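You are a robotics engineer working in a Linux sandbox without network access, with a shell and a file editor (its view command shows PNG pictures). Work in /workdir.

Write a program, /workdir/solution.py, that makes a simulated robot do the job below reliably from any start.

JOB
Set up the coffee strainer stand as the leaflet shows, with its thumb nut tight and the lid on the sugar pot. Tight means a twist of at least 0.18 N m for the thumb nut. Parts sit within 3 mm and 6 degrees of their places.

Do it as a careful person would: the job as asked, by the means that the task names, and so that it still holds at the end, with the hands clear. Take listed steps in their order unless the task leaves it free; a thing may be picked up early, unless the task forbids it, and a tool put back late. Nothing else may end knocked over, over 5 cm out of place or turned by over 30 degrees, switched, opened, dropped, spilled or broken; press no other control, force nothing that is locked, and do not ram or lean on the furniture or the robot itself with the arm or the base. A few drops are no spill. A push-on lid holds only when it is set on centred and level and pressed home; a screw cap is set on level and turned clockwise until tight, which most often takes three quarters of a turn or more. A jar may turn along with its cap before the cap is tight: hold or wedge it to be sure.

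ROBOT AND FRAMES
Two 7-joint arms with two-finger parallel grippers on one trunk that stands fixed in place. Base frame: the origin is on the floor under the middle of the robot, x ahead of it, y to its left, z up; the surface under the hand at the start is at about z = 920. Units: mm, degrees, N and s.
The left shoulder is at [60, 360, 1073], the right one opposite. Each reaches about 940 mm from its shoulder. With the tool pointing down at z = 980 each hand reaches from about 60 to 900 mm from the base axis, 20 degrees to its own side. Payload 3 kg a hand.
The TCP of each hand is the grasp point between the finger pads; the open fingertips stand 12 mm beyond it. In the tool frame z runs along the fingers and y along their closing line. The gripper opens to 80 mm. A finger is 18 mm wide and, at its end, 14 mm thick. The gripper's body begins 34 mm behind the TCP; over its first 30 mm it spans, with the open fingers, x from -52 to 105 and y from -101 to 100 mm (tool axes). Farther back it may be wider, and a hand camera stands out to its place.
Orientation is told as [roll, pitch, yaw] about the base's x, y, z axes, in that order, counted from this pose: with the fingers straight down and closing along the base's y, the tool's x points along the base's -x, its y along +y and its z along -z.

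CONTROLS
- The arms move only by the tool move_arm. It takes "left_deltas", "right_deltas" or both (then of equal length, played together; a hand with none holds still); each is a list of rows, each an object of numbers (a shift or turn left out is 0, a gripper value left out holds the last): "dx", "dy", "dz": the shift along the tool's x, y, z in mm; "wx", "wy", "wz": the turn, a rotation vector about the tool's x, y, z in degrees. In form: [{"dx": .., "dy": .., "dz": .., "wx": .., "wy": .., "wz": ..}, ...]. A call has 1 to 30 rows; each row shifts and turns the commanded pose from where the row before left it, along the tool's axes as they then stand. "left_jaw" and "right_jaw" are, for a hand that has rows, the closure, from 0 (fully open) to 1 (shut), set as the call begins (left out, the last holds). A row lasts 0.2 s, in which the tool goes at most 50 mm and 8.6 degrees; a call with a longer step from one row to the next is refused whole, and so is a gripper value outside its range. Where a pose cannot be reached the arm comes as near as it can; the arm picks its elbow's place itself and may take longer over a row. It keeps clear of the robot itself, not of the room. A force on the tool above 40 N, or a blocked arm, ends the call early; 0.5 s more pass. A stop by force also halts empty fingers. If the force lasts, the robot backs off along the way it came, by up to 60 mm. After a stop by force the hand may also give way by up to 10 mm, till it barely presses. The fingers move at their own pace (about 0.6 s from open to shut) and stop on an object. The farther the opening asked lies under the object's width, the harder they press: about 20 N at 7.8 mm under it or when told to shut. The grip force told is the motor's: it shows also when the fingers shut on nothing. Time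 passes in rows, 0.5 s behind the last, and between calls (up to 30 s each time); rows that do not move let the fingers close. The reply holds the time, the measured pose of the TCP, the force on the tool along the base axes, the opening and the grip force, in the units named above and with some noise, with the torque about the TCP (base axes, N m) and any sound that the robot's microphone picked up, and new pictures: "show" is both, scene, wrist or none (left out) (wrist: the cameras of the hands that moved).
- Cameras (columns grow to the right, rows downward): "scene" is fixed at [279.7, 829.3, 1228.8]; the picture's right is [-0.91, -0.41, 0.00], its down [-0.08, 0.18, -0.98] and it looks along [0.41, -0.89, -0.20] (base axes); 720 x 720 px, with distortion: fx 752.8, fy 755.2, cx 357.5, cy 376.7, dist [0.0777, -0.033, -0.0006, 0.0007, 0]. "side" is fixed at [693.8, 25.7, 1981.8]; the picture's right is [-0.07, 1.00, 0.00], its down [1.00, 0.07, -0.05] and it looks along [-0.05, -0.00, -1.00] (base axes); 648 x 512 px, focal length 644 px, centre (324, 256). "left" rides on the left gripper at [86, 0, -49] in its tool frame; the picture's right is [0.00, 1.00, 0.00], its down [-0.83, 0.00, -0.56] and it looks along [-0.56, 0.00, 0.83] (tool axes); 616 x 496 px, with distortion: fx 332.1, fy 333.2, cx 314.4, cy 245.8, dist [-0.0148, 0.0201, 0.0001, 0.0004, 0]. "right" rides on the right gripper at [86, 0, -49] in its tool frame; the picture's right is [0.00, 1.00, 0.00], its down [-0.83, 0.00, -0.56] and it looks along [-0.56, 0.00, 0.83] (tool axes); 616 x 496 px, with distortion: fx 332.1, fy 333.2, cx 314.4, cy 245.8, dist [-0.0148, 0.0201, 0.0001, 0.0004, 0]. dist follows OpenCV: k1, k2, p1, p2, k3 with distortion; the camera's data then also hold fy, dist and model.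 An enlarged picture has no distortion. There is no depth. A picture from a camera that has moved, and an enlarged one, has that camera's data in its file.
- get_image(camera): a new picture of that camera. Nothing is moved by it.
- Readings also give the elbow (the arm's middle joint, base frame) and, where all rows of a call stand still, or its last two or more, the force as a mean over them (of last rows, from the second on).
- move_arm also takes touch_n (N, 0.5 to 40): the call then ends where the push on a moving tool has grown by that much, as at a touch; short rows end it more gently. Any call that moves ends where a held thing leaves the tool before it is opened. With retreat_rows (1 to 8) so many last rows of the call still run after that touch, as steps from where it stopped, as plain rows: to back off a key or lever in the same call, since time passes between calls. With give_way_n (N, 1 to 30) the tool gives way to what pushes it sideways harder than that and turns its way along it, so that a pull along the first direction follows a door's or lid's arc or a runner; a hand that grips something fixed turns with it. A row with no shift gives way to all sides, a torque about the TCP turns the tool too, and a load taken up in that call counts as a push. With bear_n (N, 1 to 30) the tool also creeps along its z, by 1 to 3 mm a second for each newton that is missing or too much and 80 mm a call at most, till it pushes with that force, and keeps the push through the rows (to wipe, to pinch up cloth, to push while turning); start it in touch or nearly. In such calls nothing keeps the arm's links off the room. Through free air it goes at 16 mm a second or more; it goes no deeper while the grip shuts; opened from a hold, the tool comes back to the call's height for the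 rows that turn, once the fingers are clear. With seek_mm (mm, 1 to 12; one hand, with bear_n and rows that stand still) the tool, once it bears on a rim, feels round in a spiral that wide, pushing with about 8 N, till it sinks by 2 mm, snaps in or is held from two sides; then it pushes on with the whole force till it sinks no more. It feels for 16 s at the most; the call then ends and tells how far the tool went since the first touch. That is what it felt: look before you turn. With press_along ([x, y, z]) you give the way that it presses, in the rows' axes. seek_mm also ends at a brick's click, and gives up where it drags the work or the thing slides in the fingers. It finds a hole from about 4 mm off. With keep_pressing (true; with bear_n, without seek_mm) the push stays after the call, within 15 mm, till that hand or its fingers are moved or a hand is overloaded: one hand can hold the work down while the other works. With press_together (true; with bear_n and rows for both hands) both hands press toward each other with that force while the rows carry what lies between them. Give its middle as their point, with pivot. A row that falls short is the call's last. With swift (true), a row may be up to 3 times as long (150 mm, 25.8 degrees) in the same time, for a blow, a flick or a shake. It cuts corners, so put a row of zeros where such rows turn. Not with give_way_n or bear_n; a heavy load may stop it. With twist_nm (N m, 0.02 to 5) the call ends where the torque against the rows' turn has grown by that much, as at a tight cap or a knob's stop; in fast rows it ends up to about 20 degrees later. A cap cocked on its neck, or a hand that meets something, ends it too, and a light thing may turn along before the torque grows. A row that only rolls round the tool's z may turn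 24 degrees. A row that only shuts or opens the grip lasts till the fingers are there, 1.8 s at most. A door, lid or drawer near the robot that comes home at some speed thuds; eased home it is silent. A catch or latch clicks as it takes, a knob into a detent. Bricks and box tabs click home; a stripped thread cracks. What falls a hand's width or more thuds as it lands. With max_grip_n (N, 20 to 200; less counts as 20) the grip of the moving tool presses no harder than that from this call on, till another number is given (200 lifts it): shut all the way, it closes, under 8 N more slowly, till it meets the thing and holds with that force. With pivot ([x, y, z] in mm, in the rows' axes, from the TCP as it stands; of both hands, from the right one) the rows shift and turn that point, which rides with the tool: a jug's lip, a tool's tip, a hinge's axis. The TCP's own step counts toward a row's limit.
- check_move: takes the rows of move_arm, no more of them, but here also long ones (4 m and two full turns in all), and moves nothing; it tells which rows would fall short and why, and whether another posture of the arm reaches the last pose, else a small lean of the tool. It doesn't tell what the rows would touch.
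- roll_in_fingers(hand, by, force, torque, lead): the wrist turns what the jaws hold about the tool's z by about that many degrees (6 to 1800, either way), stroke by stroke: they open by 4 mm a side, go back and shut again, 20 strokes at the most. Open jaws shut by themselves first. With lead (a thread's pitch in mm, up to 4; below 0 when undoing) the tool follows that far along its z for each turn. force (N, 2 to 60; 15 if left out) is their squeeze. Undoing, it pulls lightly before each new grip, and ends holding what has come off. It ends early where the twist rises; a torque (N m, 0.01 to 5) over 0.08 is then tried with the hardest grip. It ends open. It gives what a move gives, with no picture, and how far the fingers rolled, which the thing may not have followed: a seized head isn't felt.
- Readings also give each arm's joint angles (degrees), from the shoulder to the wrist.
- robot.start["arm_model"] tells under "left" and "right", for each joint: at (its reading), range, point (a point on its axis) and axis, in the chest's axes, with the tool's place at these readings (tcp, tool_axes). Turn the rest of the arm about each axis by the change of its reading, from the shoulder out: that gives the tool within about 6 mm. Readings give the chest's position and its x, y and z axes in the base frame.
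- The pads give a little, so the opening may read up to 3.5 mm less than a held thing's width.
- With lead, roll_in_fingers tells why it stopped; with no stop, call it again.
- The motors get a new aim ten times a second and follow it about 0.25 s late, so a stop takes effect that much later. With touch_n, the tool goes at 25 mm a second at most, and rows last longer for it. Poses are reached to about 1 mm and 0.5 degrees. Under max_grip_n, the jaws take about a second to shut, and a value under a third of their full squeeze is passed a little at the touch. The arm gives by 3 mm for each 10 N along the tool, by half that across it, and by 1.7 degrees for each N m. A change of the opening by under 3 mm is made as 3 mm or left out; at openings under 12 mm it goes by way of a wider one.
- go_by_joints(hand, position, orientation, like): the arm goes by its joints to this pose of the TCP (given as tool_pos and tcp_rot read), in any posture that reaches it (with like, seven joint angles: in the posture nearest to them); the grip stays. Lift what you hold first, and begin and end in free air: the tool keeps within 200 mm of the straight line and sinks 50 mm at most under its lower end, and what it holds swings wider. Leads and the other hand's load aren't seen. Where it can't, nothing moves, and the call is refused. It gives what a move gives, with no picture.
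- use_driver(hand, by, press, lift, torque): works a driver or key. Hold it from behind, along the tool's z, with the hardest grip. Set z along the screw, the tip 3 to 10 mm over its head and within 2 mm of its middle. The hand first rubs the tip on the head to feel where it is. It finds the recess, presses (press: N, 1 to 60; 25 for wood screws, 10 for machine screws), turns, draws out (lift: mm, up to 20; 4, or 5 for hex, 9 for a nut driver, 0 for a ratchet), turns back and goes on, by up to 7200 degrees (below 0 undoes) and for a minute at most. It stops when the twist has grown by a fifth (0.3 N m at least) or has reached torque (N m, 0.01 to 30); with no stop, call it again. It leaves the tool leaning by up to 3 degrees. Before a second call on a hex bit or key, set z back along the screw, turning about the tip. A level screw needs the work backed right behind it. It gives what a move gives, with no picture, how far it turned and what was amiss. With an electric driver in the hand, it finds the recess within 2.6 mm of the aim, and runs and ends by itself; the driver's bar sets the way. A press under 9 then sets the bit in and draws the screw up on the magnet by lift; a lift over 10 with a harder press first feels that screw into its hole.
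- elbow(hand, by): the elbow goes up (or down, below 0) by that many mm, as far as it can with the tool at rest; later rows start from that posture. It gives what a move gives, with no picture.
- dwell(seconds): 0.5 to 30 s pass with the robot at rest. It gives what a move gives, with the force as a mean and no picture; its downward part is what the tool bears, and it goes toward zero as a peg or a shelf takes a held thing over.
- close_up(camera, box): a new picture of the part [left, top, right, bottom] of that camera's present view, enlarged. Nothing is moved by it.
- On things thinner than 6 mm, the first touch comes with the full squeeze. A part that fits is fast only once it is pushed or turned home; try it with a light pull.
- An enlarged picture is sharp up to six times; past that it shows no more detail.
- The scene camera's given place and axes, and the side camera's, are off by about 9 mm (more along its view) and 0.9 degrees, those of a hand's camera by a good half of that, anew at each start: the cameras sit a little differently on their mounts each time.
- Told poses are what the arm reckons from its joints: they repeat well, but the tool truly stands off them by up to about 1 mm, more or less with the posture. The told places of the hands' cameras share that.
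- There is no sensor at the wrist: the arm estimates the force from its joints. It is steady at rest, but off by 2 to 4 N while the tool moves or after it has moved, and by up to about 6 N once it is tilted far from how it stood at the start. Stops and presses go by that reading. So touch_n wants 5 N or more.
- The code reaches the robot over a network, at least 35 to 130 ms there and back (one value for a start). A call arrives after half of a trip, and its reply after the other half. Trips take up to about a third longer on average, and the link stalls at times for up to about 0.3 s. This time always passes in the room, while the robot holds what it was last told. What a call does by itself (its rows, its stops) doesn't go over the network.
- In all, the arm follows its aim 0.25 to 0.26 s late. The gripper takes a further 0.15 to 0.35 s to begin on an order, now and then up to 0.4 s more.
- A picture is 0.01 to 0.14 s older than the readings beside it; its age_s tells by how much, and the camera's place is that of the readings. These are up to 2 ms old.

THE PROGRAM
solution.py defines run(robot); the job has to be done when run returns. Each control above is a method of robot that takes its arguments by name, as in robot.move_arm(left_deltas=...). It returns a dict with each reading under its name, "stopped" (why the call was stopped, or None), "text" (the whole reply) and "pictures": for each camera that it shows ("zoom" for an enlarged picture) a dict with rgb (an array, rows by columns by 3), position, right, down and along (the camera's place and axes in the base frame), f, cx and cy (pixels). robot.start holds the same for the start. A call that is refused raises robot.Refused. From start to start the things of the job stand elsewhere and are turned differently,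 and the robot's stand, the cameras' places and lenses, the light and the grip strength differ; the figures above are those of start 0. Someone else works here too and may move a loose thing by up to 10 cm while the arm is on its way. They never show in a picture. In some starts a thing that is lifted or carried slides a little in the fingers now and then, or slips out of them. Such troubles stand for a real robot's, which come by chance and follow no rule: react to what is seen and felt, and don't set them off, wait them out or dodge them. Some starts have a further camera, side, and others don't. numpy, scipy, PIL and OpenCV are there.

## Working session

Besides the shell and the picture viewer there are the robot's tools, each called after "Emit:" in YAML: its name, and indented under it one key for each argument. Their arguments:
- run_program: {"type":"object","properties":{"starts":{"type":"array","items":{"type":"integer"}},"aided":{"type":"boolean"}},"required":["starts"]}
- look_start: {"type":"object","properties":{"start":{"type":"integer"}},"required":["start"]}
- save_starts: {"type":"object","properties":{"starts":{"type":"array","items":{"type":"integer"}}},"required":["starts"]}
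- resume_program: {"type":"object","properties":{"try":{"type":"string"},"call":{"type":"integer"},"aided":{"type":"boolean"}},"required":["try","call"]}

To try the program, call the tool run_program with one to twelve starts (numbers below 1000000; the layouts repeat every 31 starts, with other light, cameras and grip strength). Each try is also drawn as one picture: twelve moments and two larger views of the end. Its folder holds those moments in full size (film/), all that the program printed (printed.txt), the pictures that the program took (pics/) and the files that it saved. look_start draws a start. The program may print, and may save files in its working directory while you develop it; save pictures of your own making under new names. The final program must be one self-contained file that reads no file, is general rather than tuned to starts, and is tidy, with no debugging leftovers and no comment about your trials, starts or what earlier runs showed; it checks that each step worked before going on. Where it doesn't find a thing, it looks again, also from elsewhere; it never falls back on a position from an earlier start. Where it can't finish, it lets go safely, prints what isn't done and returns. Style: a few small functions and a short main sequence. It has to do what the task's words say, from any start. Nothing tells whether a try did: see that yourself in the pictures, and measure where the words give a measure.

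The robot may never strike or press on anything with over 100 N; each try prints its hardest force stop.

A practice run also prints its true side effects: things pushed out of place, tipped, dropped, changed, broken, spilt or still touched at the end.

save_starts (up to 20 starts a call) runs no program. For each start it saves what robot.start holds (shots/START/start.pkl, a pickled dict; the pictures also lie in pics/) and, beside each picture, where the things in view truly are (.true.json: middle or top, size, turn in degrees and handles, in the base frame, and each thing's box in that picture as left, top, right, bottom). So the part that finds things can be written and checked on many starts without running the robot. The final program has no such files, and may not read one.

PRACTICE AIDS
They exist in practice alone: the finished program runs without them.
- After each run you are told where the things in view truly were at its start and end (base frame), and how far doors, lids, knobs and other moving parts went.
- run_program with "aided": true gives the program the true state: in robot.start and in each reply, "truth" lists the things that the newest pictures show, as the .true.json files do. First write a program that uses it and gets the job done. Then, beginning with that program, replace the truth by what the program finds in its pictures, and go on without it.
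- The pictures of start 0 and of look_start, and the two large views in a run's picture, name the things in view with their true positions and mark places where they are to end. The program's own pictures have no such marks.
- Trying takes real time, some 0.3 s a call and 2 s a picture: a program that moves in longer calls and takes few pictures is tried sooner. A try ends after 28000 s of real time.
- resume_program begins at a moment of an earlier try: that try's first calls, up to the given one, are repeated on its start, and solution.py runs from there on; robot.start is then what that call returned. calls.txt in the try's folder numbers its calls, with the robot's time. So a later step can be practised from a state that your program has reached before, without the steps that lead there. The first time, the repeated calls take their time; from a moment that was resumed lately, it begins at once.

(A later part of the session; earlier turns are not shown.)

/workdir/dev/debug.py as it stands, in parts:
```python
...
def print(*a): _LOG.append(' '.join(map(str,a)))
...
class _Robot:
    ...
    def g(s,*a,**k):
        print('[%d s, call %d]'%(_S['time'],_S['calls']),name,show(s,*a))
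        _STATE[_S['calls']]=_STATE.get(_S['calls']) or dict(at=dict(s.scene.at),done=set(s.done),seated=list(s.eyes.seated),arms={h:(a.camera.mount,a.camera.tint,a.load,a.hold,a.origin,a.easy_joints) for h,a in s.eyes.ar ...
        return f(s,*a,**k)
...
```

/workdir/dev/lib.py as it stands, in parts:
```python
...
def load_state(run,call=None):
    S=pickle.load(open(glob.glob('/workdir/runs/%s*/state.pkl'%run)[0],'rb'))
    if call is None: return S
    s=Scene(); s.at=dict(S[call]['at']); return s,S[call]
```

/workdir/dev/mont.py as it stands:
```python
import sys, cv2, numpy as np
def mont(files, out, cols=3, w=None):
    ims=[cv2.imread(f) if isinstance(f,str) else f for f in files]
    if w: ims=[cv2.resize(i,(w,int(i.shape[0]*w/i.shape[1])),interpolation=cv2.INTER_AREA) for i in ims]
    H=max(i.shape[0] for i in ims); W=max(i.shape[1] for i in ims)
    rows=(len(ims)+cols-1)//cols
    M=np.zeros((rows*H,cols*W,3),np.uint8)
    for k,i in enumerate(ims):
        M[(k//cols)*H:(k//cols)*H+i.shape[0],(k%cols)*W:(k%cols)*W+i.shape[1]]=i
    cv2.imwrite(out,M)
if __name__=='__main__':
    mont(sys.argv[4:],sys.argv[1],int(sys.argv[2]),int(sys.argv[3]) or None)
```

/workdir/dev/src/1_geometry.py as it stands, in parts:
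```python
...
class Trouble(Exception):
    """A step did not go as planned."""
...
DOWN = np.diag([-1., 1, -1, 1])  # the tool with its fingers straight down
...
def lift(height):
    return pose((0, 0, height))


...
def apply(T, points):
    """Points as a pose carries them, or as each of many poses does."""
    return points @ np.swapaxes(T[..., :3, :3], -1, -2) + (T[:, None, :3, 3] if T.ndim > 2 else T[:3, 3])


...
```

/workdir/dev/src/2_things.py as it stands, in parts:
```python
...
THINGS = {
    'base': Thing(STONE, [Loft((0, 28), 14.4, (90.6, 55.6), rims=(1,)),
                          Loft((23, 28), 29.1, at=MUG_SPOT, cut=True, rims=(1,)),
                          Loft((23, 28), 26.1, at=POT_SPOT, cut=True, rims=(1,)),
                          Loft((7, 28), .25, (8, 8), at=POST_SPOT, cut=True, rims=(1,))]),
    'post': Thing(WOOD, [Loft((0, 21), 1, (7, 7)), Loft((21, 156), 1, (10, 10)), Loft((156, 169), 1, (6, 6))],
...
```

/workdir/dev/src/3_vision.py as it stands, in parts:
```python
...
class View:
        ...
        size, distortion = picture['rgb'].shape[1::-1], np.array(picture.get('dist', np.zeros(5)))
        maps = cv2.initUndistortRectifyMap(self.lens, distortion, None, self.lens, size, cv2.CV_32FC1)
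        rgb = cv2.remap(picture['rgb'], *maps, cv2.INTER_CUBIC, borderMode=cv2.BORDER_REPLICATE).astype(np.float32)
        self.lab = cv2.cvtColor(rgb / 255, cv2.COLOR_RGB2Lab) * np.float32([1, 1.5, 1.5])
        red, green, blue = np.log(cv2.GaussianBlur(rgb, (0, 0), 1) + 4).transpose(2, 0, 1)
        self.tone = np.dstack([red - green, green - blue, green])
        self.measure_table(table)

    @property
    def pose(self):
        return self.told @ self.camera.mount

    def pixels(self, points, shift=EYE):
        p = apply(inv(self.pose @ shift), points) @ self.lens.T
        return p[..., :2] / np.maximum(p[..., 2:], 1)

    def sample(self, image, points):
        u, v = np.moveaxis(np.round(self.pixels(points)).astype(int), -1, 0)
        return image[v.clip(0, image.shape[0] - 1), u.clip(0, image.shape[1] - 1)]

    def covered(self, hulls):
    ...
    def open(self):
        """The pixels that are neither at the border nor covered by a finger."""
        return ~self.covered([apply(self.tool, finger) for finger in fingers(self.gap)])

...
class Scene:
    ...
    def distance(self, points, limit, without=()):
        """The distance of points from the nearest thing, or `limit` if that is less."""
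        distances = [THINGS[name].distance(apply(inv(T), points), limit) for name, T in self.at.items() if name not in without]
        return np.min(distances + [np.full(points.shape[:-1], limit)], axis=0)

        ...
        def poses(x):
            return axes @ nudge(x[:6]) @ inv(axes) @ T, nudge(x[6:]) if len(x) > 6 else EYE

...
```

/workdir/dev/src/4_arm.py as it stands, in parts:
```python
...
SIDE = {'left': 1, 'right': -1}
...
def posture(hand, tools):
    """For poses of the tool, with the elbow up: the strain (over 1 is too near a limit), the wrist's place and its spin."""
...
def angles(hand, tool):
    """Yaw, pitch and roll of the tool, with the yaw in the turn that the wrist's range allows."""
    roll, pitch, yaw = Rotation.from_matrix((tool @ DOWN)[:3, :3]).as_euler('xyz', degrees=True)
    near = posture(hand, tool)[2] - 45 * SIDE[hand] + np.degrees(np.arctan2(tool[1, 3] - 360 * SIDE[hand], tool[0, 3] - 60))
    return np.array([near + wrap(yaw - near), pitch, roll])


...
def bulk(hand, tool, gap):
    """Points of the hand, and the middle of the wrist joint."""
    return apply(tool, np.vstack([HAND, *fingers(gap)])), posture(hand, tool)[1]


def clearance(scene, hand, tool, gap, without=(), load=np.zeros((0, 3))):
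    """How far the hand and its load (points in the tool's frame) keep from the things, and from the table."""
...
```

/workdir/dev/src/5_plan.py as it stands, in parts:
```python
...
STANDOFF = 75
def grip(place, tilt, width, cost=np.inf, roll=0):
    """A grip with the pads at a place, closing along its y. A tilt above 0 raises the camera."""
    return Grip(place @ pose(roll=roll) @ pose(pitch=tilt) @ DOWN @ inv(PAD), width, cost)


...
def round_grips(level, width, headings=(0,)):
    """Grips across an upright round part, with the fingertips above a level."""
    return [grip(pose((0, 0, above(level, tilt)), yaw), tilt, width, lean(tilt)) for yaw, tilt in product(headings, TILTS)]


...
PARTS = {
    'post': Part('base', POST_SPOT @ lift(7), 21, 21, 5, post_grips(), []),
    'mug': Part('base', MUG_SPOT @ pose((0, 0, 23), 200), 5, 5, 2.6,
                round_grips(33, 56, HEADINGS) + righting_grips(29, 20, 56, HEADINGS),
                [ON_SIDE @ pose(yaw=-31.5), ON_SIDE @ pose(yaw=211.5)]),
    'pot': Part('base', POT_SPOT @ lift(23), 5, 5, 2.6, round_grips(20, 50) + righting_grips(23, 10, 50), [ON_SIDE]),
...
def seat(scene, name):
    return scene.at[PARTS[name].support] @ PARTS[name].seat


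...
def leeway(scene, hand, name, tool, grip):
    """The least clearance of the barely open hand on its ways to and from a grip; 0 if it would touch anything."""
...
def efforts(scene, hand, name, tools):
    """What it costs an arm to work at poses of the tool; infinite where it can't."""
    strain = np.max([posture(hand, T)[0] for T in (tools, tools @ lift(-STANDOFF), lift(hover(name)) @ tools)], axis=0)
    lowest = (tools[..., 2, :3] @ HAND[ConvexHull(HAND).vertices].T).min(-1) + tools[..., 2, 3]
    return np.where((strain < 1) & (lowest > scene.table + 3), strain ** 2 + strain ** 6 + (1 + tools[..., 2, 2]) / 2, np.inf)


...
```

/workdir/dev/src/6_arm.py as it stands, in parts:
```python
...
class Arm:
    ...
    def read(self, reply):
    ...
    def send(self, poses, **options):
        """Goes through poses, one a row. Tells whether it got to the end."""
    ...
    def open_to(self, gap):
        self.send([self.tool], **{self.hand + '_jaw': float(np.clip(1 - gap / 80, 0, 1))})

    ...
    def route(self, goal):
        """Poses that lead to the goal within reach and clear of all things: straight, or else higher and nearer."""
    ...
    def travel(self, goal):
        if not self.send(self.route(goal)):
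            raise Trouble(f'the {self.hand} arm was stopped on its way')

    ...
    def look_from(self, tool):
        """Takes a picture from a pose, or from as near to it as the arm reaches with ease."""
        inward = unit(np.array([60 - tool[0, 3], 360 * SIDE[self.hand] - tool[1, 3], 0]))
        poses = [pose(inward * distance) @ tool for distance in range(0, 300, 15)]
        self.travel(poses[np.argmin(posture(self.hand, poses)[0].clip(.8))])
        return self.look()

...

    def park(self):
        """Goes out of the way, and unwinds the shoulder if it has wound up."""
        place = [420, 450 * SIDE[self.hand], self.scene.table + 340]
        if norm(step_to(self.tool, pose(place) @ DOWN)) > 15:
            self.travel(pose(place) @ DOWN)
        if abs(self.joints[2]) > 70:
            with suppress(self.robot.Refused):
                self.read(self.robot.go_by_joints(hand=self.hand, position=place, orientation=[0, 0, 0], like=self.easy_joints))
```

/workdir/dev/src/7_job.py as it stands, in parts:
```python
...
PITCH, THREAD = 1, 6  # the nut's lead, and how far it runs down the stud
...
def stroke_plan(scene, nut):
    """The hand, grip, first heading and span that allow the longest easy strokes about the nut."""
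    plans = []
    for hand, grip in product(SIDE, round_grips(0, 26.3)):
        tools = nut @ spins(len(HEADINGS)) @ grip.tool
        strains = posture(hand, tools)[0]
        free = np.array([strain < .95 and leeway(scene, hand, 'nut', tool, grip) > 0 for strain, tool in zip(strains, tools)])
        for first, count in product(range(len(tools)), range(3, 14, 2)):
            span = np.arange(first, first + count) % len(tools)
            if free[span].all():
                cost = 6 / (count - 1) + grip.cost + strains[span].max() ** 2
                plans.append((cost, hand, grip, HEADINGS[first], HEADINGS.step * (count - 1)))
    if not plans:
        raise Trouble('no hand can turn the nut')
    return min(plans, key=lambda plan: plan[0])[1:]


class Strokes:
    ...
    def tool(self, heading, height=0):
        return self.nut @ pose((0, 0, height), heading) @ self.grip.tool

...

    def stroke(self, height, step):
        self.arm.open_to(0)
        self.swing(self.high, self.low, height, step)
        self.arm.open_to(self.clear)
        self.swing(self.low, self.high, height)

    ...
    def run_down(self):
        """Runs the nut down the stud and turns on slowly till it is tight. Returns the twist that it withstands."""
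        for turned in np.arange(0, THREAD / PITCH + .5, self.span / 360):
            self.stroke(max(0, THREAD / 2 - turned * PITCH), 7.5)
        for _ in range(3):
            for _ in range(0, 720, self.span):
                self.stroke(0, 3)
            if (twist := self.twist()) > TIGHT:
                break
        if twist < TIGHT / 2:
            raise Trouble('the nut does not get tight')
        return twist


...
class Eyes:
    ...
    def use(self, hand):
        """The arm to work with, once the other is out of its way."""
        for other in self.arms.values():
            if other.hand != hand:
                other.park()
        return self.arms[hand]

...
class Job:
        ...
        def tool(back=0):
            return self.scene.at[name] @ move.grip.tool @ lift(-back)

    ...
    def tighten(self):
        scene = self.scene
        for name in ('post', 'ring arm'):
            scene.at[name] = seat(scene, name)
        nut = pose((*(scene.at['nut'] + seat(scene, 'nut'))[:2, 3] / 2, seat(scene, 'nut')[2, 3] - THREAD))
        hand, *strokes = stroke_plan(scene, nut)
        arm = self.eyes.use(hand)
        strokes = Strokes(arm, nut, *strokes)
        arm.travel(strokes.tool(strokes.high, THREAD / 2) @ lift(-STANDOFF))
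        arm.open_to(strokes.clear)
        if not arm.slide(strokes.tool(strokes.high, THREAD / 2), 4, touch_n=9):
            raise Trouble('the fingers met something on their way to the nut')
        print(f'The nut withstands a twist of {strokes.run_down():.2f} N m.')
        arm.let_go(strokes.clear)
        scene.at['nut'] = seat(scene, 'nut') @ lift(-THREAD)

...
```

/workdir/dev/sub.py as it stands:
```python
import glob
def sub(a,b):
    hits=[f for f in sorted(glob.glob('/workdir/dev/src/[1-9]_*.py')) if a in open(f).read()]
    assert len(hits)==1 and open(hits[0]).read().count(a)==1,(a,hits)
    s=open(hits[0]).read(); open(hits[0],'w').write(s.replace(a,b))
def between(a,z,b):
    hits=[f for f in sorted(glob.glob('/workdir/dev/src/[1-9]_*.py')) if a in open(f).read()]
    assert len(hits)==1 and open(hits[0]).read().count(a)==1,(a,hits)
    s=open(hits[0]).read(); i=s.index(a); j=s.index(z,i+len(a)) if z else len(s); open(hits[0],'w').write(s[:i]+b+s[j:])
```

```bash
cd /workdir; cat > /tmp/e.py <<'E'
from sub import *
sub('''        poses = [pose(inward * distance) @ tool for distance in range(0, 300, 15)]
        self.travel(poses[np.argmin(posture(self.hand, poses)[0].clip(.8))])
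''','''        poses = [pose(inward * distance) @ tool for distance in range(0, 300, 15)]
        self.send(self.route(poses[np.argmin(posture(self.hand, poses)[0].clip(.8))]))
''')
sub('''    def park(self):''','''    @property
    def wound_up(self):
        return max(abs(self.joints[0]), abs(self.joints[2])) > 80

    def park(self):''')
sub("        if abs(self.joints[2]) > 70:\n","        if self.wound_up:\n")
sub("            if other.hand != hand:\n","            if other.hand != hand or other.wound_up:\n")
sub('''    def stroke(self, height, step):
        self.arm.open_to(0)
''','''    def stroke(self, height, step):
        self.arm.open_to(0)
        if abs(self.arm.gap + .2 - self.grip.width) > 1.2:
            raise Trouble('the fingers have no hold on the nut')
''')
sub("self.stroke(max(0, THREAD / 2 - turned * PITCH), 7.5)","self.stroke(max(0, THREAD - turned * PITCH), 7.5)")
sub("""strokes.tool(strokes.high, THREAD / 2) @ lift(-STANDOFF))""","""strokes.tool(strokes.high, THREAD) @ lift(-STANDOFF))""")
sub("""strokes.tool(strokes.high, THREAD / 2), 4, touch_n=9)""","""strokes.tool(strokes.high, THREAD), 4, touch_n=9)""")
sub("for hand, grip in product(SIDE, round_grips(0, 26.3)):","for hand, grip in product(SIDE, round_grips(1, 26.3)):")
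E
PYTHONPATH=dev python3 /tmp/e.py
cat > /tmp/s.py <<'E'
exec(open('/workdir/dev/lib.py').read())
def why(run,call,n):
    S=load_state(run); call=min(c for c in S if c>=call); s,_=load_state(run,call); T=s.at[n]
    print(run,n,T[:3,3],Rotation.from_matrix(T[:3,:3]).as_euler('xyz',degrees=True),'low',apply(T,THINGS[n].skin)[:,2].min())
    G=PARTS[n].grips; turns=THINGS[n].turns
    for h in SIDE:
        for tag,P in (('now',T),('seat',seat(s,n))):
            tools=(P@turns)[:,None]@np.array([g.tool for g in G]); c=efforts(s,h,n,tools)
            ok=[k for k in range(len(G)) if any(leeway(s,h,n,tools[t,k],G[k]) for t in np.argsort(c[:,k])[:6] if np.isfinite(c[t,k]))]
            f=lambda k:tuple(np.round(Rotation.from_matrix((G[k].tool@DOWN)[:3,:3]).as_euler('yxz',degrees=True)).astype(int).tolist())
            print(' ',h,tag,np.isfinite(c).any(0).sum(),len(ok),[f(k) for k in ok][:22])
why('031_start52',859,'strainer'); why('031_start53',634,'strainer'); why('031_start55',361,'nut')
E
python3 /tmp/s.py | sed 's/, /,/g'
```

```text
031_start52 strainer [ 678.34 -117.33  952.71] [-57.7   19.87 -53.32] low 918.3482805573261
  left now 0 0 []
  left seat 51 45 [(0,0,0),(0,15,0),(0,30,0),(0,45,0),(0,60,0),(15,15,0),(15,30,0),(15,45,0),(15,60,0),(15,75,0),(25,15,0),(25,30,0),(25,45,0),(25,60,0),(25,75,0),(25,90,0),(35,30,0),(35,45,0),(35,60,0),(35,75,0),(35,90,0),(-145,75,-180)]
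  right now 26 0 []
  right seat 50 34 [(0,60,0),(25,15,0),(25,30,0),(25,45,0),(35,0,0),(35,15,0),(35,30,0),(35,45,0),(45,0,0),(45,15,0),(45,30,0),(45,45,0),(-15,60,0),(-15,75,0),(0,-60,180),(0,-45,180),(0,-30,180),(0,-15,180),(15,-60,180),(15,-45,180),(15,-30,180),(15,-15,180)]
031_start53 strainer [ 789.4  -172.58  952.7 ] [-62.29  18.18 -78.3 ] low 920.3641667298467
  left now 0 0 []
  left seat 51 46 [(0,0,0),(0,15,0),(0,30,0),(0,45,0),(0,60,0),(15,15,0),(15,30,0),(15,45,0),(15,60,0),(15,75,0),(25,15,0),(25,30,0),(25,45,0),(25,60,0),(25,75,0),(35,15,0),(35,30,0),(35,45,0),(35,60,0),(35,75,0),(35,90,0),(45,30,0)]
  right now 19 0 []
  right seat 42 26 [(0,60,0),(35,15,0),(35,30,0),(45,0,0),(45,15,0),(45,30,0),(-15,60,0),(-15,75,0),(0,-60,180),(0,-45,180),(0,-30,180),(0,-15,180),(15,-60,180),(15,-45,180),(15,-30,180),(15,-15,180),(25,-45,180),(25,-30,180),(-15,-45,180),(-15,-30,180),(-15,-15,180),(-15,0,180)]
031_start55 nut [512.44 180.26 935.02] [ 177.33   -1.08 -148.95] low 918.4110211672181
  left now 3 2 [(165,0,0),(-165,0,0)]
  left seat 16 14 [(15,0,0),(25,0,0),(35,0,0),(45,0,0),(-15,0,0),(-30,0,0),(45,0,0),(60,0,0),(75,0,0),(90,0,0),(-45,0,0),(-60,0,0),(-75,0,0),(-90,0,0)]
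  right now 3 3 [(165,0,0),(-135,0,0),(-165,0,0)]
  right seat 16 14 [(15,0,0),(25,0,0),(35,0,0),(45,0,0),(-15,0,0),(-30,0,0),(45,0,0),(60,0,0),(75,0,0),(90,0,0),(-45,0,0),(-60,0,0),(-75,0,0),(-90,0,0)]/tmp/s.py:12: UserWarning: Gimbal lock detected. Setting third angle to zero since it is not possible to uniquely determine all angles.
  why('031_start52',859,'strainer'); why('031_start53',634,'strainer'); why('031_start55',361,'nut')
```

```bash
cd /workdir; cat > /tmp/s.py <<'E'
exec(open('/workdir/dev/lib.py').read())
def why(run,call,n):
    S=load_state(run); call=min(c for c in S if c>=call); s,_=load_state(run,call); T=s.at[n]
    G=PARTS[n].grips; print(list(s.at),s.at['beaker'][:3,3])
    for h in ['right']:
        tools=T@np.array([g.tool for g in G]); c=efforts(s,h,n,tools)
        for k in np.argsort(c)[:12]:
            g=G[k]; print(angles(h,tools[k]).round(),round(c[k],1),np.array([clearance(s,h,tools[k]@lift(b),18,[n]) for b in (0,-45)]).round().ravel(),round(THINGS[n].distance(bulk(h,g.tool,18)[0],5).min(),1))
why('031_start52',859,'strainer'); why('031_start53',634,'strainer')
E
python3 /tmp/s.py
```

```text
['base', 'leaflet', 'post', 'mug', 'pot', 'lid', 'ring arm', 'nut', 'beaker', 'strainer'] [ 691.53 -180.5   920.  ]
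[126.  -5.  -2.] 0.0 [-29.   8. -17.  53.] 3.0
[126.   5.  -2.] 0.0 [-29.   8. -17.  53.] 1.8
[125.  15.  -2.] 0.0 [-29.   7. -16.  50.] -0.8
[125.  25.  -2.] 0.0 [-28.   6. -16.  46.] -1.4
[127. -20. -17.] 0.1 [-30.   1. -24.  41.] 3.1
[-53.  20.  17.] 0.1 [-30.   1. -24.  41.] 3.1
[136.  24.  13.] 0.1 [-22.   2. -10.  42.] -0.6
[-54.   5.   2.] 0.1 [-29.   8. -17.  53.] 3.0
[-58.   6.  16.] 0.1 [-31.   3. -24.  46.] 3.0
[122.  -6. -16.] 0.1 [-31.   3. -24.  46.] 3.0
[-48.  34.  20.] 0.1 [-30.  -0. -21.  35.] 3.0
[134.  14.  12.] 0.1 [-22.   3. -10.  46.] 0.3
['base', 'leaflet', 'post', 'pot', 'nut', 'beaker', 'mug', 'lid', 'ring arm', 'strainer'] [ 692.73 -227.7   920.  ]
[ 98.  -4. -12.] 0.1 [-23.   6.   8.  50.] 3.0
[ 96.   6. -12.] 0.1 [-25.   5.   7.  49.] -0.3
[102. -18. -13.] 0.1 [-17.   4.   6.  45.] 3.1
[ 86.  13. -27.] 0.2 [-27.  -0. -21.  39.] -4.1
[ 94.  16. -13.] 0.2 [-25.   4.   1.  46.] -0.7
[-78.  18.  13.] 0.3 [-17.   4.   6.  45.] 3.1
[-74.  33.  14.] 0.3 [-8.  2. -4. 39.] 3.0
[ 92.  26. -13.] 0.3 [-25.   3.  -1.  42.] -5.4
[ 90.   4. -26.] 0.3 [-26.   1. -21.  41.] -0.9
[-71.  42.  16.] 0.4 [-4.  2. -3. 34.] 3.0
[ 95.  -5. -26.] 0.5 [-27.   1. -21.  41.] 2.6
[-82.   4.  12.] 0.8 [-23.   6.   8.  50.] 3.0
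```

```bash
cd /workdir; ls; wc -l dev/src/*.py; cat dev/build.sh; cat dev/src/1_geometry.py dev/src/2_things.py
```

```text
dev
pics
runs
shots
solution.py
start0
  191 dev/src/1_geometry.py
   41 dev/src/2_things.py
  304 dev/src/3_vision.py
   65 dev/src/4_arm.py
  155 dev/src/5_plan.py
  131 dev/src/6_arm.py
  403 dev/src/7_job.py
 1290 total
#!/bin/bash
cd /workdir; cat dev/src/[1-9]_*.py "$@" > solution.py; python3 -m py_compile solution.py && rm -rf __pycache__
"""Sets up the coffee strainer stand, with the two hand cameras as its eyes.

Every part has a simple solid model. Parts are found by colour, measured by fitting the model's edges to the
pictures, and looked at again before each grasp, in the hand, and after letting go.
Units: mm, degrees, N. A pose is a 4 x 4 matrix, in the robot's base frame unless a comment says otherwise.
"""
from collections import Counter, namedtuple
from contextlib import suppress
from itertools import product

import cv2
import numpy as np
from numpy.linalg import inv, norm
from scipy import ndimage
from scipy.spatial import ConvexHull
from scipy.spatial.transform import Rotation


class Trouble(Exception):
    """A step did not go as planned."""


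# ---------------------------------------------------------------- poses

EYE = np.eye(4)
DOWN = np.diag([-1., 1, -1, 1])  # the tool with its fingers straight down


def pose(point=(0, 0, 0), yaw=0, pitch=0, roll=0):
    T = np.eye(4)
    T[:3, :3], T[:3, 3] = Rotation.from_euler('xyz', [roll, pitch, yaw], degrees=True).as_matrix(), point
    return T


def lift(height):
    return pose((0, 0, height))


def nudge(step):
    """The pose for a shift and a rotation vector, or the poses for many."""
    T = np.tile(EYE, (*step.shape[:-1], 1, 1))
    T[..., :3, :3], T[..., :3, 3] = Rotation.from_rotvec(step[..., 3:], degrees=True).as_matrix(), step[..., :3]
    return T


def spins(count):
    return np.array([pose(yaw=360 * k / count) for k in range(count)])


def step_to(A, B):
    """The shift and rotation vector that lead from A to B, in the axes of A."""
    T = inv(A) @ B
    return np.r_[T[:3, 3], Rotation.from_matrix(T[:3, :3]).as_rotvec(degrees=True)]


def apply(T, points):
    """Points as a pose carries them, or as each of many poses does."""
    return points @ np.swapaxes(T[..., :3, :3], -1, -2) + (T[:, None, :3, 3] if T.ndim > 2 else T[:3, 3])


def unit(v):
    return v / (norm(v, axis=-1, keepdims=True) + 1e-9)


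def wrap(angle):
    return (angle + 180) % 360 - 180


# ---------------------------------------------------------------- solids

CORNERS = np.array([(1, 1), (-1, 1), (-1, -1), (1, -1)])


def spread(length, step):
    """Evenly spaced fractions of a length, at most a step apart."""
    count = int(np.ceil(length / step))
    return (np.arange(count) + .5) / max(count, 1)


class Loft:
    """A rectangle of half sizes `half`, grown by a radius, swept along z: a box, cylinder or cone.

    `rims` tells which of its two ends have an edge that shows; `cut` makes it a hollow that is open at those ends.
    """

    def __init__(self, z, radius, half=(0, 0), at=EYE, cut=False, rims=(0, 1)):
        self.z, self.radius, self.half = np.array(z, float), np.ones(2) * radius, np.array(half, float)
        self.at, self.back, self.cut, self.rims = at, inv(at), cut, rims
        self.ends = self.z + [50 * (2 * end - 1) * (cut and end in rims) for end in (0, 1)]

    def distance(self, points):
        p = apply(self.back, points)
        q, z = np.abs(p[:, :2]) - self.half, p[:, 2]
        side = norm(np.maximum(q, 0), axis=1) + np.minimum(q.max(1), 0) - np.interp(z, self.z, self.radius)
        end = np.maximum(self.ends[0] - z, z - self.ends[1])
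        return np.hypot(np.maximum(side, 0), np.maximum(end, 0)) + np.minimum(np.maximum(side, end), 0)

    def outline(self, level, step):
        """Points round the wall at a fraction of the height, and their outward normals."""
        core, quarters = [], []
        for k, (a, b) in enumerate(zip(CORNERS * self.half, np.roll(CORNERS, -1, 0) * self.half)):
            arc, side = spread(self.radius.max() * np.pi / 2, step), spread(norm(b - a), step)
            core += [a] * len(arc) + [a + (b - a) * t for t in side]
            quarters += list(k + arc) + [k + 1] * len(side)
        return self.wall(np.array(core), np.array(quarters) * np.pi / 2, level)

    def wall(self, core, angles, level):
        normals = np.c_[np.cos(angles), np.sin(angles), 0 * angles]
        z, radius = (np.interp(level, (0, 1), ends) * np.ones((len(angles), 1)) for ends in (self.z, self.radius))
        return np.c_[core, z] + normals * radius, normals

    def skin(self, step):
        rings = [self.outline(level, step)[0] for level in np.r_[0, spread(np.ptp(self.z), step), 1]]
        sizes = spread(self.half.min() + self.radius.max(), step)
        caps = [ring * (size, size, 1) for ring in (rings[0], rings[-1]) for size in sizes]
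        return apply(self.at, np.vstack(rings + caps))

    def edges(self, eye, step):
        """Points on the edges that may show from `eye`, their tangents, and a point beside each adjoining face."""
        found = []
        for end in self.rims:
            points, normals = self.outline(end, step)
            out, up = normals * (-1 if self.cut else 1), np.array([0, 0, 2 * end - 1])
            found.append((points, np.cross((0, 0, 1), normals), points + .7 * out - .3 * up, points + .7 * up - .3 * out))
        levels = spread(np.ptp(self.z), step)
        for core, angle in [] if self.cut else self.flanks(apply(self.back, eye)):
            (foot, head), (out, _) = self.wall(np.array([core] * 2), np.array([angle] * 2), np.array([[0], [1]]))
            points = foot + (head - foot) * levels[:, None]
            found.append((points, np.tile(unit(head - foot), (len(levels), 1)), points + .7 * out, points + .7 * out))
        points, tangents, *beside = (np.vstack([f[k] for f in found] + [np.zeros((0, 3))]) for k in range(4))
        return apply(self.at, points), tangents @ self.at[:3, :3].T, *(apply(self.at, p) for p in beside)

    def flanks(self, eye):
        """Where the lengthwise edges run: where the line of sight grazes the wall, and at a box's near corner."""
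        radius = self.radius[0] + (eye[2] - self.z[0]) * (self.radius[1] - self.radius[0]) / np.ptp(self.z)
        sights = [(core, eye[:2] - core) for core in np.unique(CORNERS * self.half, axis=0)]
        grazes = [(core, np.arctan2(v[1], v[0]) + side * np.arccos(radius / norm(v)))
                  for core, v in sights if abs(radius) < norm(v) for side in (1, -1)]
        if not self.half.any():
            return grazes
        corners = [(c * self.half, np.arctan2(c[1], c[0])) for c in CORNERS
                   if radius <= 2 and np.all(c * eye[:2] > self.half + radius)]
        return corners + [(core, angle) for core, angle in grazes if np.all(core * (np.cos(angle), np.sin(angle)) >= 0)]


def carve(lofts, points):
    """The signed distance of points from the solid that the lofts make up, taken in their order."""
    distance = np.full(len(points), np.inf)
    for loft in lofts:
        distance = np.maximum(distance, -loft.distance(points)) if loft.cut else np.minimum(distance, loft.distance(points))
    return distance


class Thing:
    """A solid whose `painted` lofts have a known colour. It lies in the pose `rest`, and looks alike after each of `turns`."""

    def __init__(self, colour, painted, bare=(), rest=EYE, turns=spins(1)):
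        self.colour, self.painted, self.lofts = np.array(colour), painted, [*painted, *bare]
        self.rest, self.turns, self.round = rest, np.array(turns), len(turns) > 4
        self.hulls = [loft.skin(10) for loft in self.lofts if not loft.cut]
        self.low, self.high = np.vstack(self.hulls).min(0) - 1, np.vstack(self.hulls).max(0) + 1
        self.step = max(2, norm(self.high - self.low) / 40)
        self.skin = np.vstack([self.surface(loft) for loft in self.lofts if not loft.cut])
        self.patches = [self.surface(loft) for loft in painted if not loft.cut]

    def surface(self, loft):
        points = loft.skin(2 * self.step)
        return points[np.abs(carve(self.lofts, points)) < .3]

    def normals(self, points):
        return unit(np.stack([carve(self.lofts, points + d) - carve(self.lofts, points - d) for d in np.eye(3) / 2], axis=1))

    def lying(self, turn):
        """The pose in which it touches the table, centred on the origin, once it is turned so."""
        points = apply(turn, self.skin)
        return pose((*-points[:, :2].mean(0), -points[:, 2].min())) @ turn

    def distance(self, points, limit):
        """The signed distance of points from the solid, or `limit` if that is less."""
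        near = np.all((points > self.low - limit) & (points < self.high + limit), axis=-1)
        distance = np.full(near.shape, float(limit))
        if near.any():
            distance[near] = np.minimum(limit, carve(self.lofts, points[near]))
        return distance

    def edges(self, eye):
        points, tangents, *beside = map(np.vstack, zip(*(loft.edges(eye, self.step) for loft in self.lofts)))
        real = (np.abs(carve(self.lofts, points)) < .3) & np.all([carve(self.lofts, p) > .1 for p in beside], axis=0)
        return points[real], tangents[real]


# ---------------------------------------------------------------- the things of the job

# Ranges of log(R/G), log(G/B) and log(G), each taken relative to the table top.
STONE = (-.3, -.065), (-.12, .2), (-1.5, 1.2)
WOOD = (.15, .7), (.1, .7), (-1.5, 2)
YELLOW = (-.05, .45), (.6, 3), (-1.5, 2)
BLUE = (-3, -.25), (-3, -.22), (-3, 2)
RED = (.3, 3), (-.3, .15), (-1.5, 2)
WHITE = (-.25, .1), (-.2, .3), (.55, 4)

MUG_SPOT, POT_SPOT, POST_SPOT = pose((-40, -24, 0)), pose((60, -15, 0)), pose((-40, 47, 0))
RING_SPOT, HANDLE = pose((0, -71, 0)), pose((0, 0, 11), pitch=90)

THINGS = {
    'base': Thing(STONE, [Loft((0, 28), 14.4, (90.6, 55.6), rims=(1,)),
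                          Loft((23, 28), 29.1, at=MUG_SPOT, cut=True, rims=(1,)),
                          Loft((23, 28), 26.1, at=POT_SPOT, cut=True, rims=(1,)),
                          Loft((7, 28), .25, (8, 8), at=POST_SPOT, cut=True, rims=(1,))]),
    'post': Thing(WOOD, [Loft((0, 21), 1, (7, 7)), Loft((21, 156), 1, (10, 10)), Loft((156, 169), 1, (6, 6))],
                  [Loft((169, 184), 3)], rest=pose((-92, 0, 11), pitch=90), turns=spins(4)),
    'mug': Thing(BLUE, [Loft((0, 58), 28, rims=(1,)), Loft((20, 46), 3.2, at=pose((47.5, 0, 0)), rims=()),
                        Loft((27, 43), 3.2, at=pose((0, 0, 16), pitch=90), rims=()),
                        Loft((27, 43), 3.2, at=pose((0, 0, 50), pitch=90), rims=()),
                        Loft((4, 58), 25.8, cut=True, rims=(1,))]),
    'pot': Thing(YELLOW, [Loft((0, 45.6), 25, rims=(1,)), Loft((25, 45.6), 21.4, cut=True, rims=(1,))], turns=spins(24)),
    'lid': Thing(YELLOW, [Loft((0, 7), (18.75, 20.5), rims=(0,)), Loft((7, 10), 25), Loft((10, 13), (25, 7), rims=()),
                          Loft((13, 27), 7, rims=(0,)), Loft((27, 29), (7, 5))], turns=spins(24)),
    'ring arm': Thing(WOOD, [Loft((0, 14), 40, at=RING_SPOT), Loft((0, 14), 1, (15, 33), at=pose((0, -17, 0))),
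                             Loft((0, 14), 29, at=RING_SPOT, cut=True), Loft((0, 14), .3, (7, 7), cut=True)],
                      rest=pose((0, 47, 0)), turns=[EYE, pose((0, 0, 14), pitch=180)]),
    'nut': Thing(YELLOW, [Loft((0, 4), 9, rims=(0,)), Loft((4, 15), 13.5), Loft((15, 16), (13.5, 12.5), rims=(1,)),
                          Loft((0, 16), 3.3, cut=True, rims=(1,))], turns=spins(24)),
    'strainer': Thing(RED, [Loft((49, 101), 6, at=HANDLE, rims=()), Loft((101, 103), (6, 4), at=HANDLE, rims=(1,))],
                      [Loft((0, 2), 34), Loft((-58, 0), (4, 26), rims=()), Loft((-8, 2), (21, 24.5), cut=True, rims=(1,))],
                      rest=lift(70)),
    'beaker': Thing(WHITE, [Loft((0, 70), 32)]),
    'leaflet': Thing(WHITE, [Loft((0, 24), 1, (209, 3), at=pose((0, 4, -1), roll=-35))],
                     [Loft((0, 322), 1, (209, 3), at=pose((0, 4, -1), roll=-35))]),
}
```

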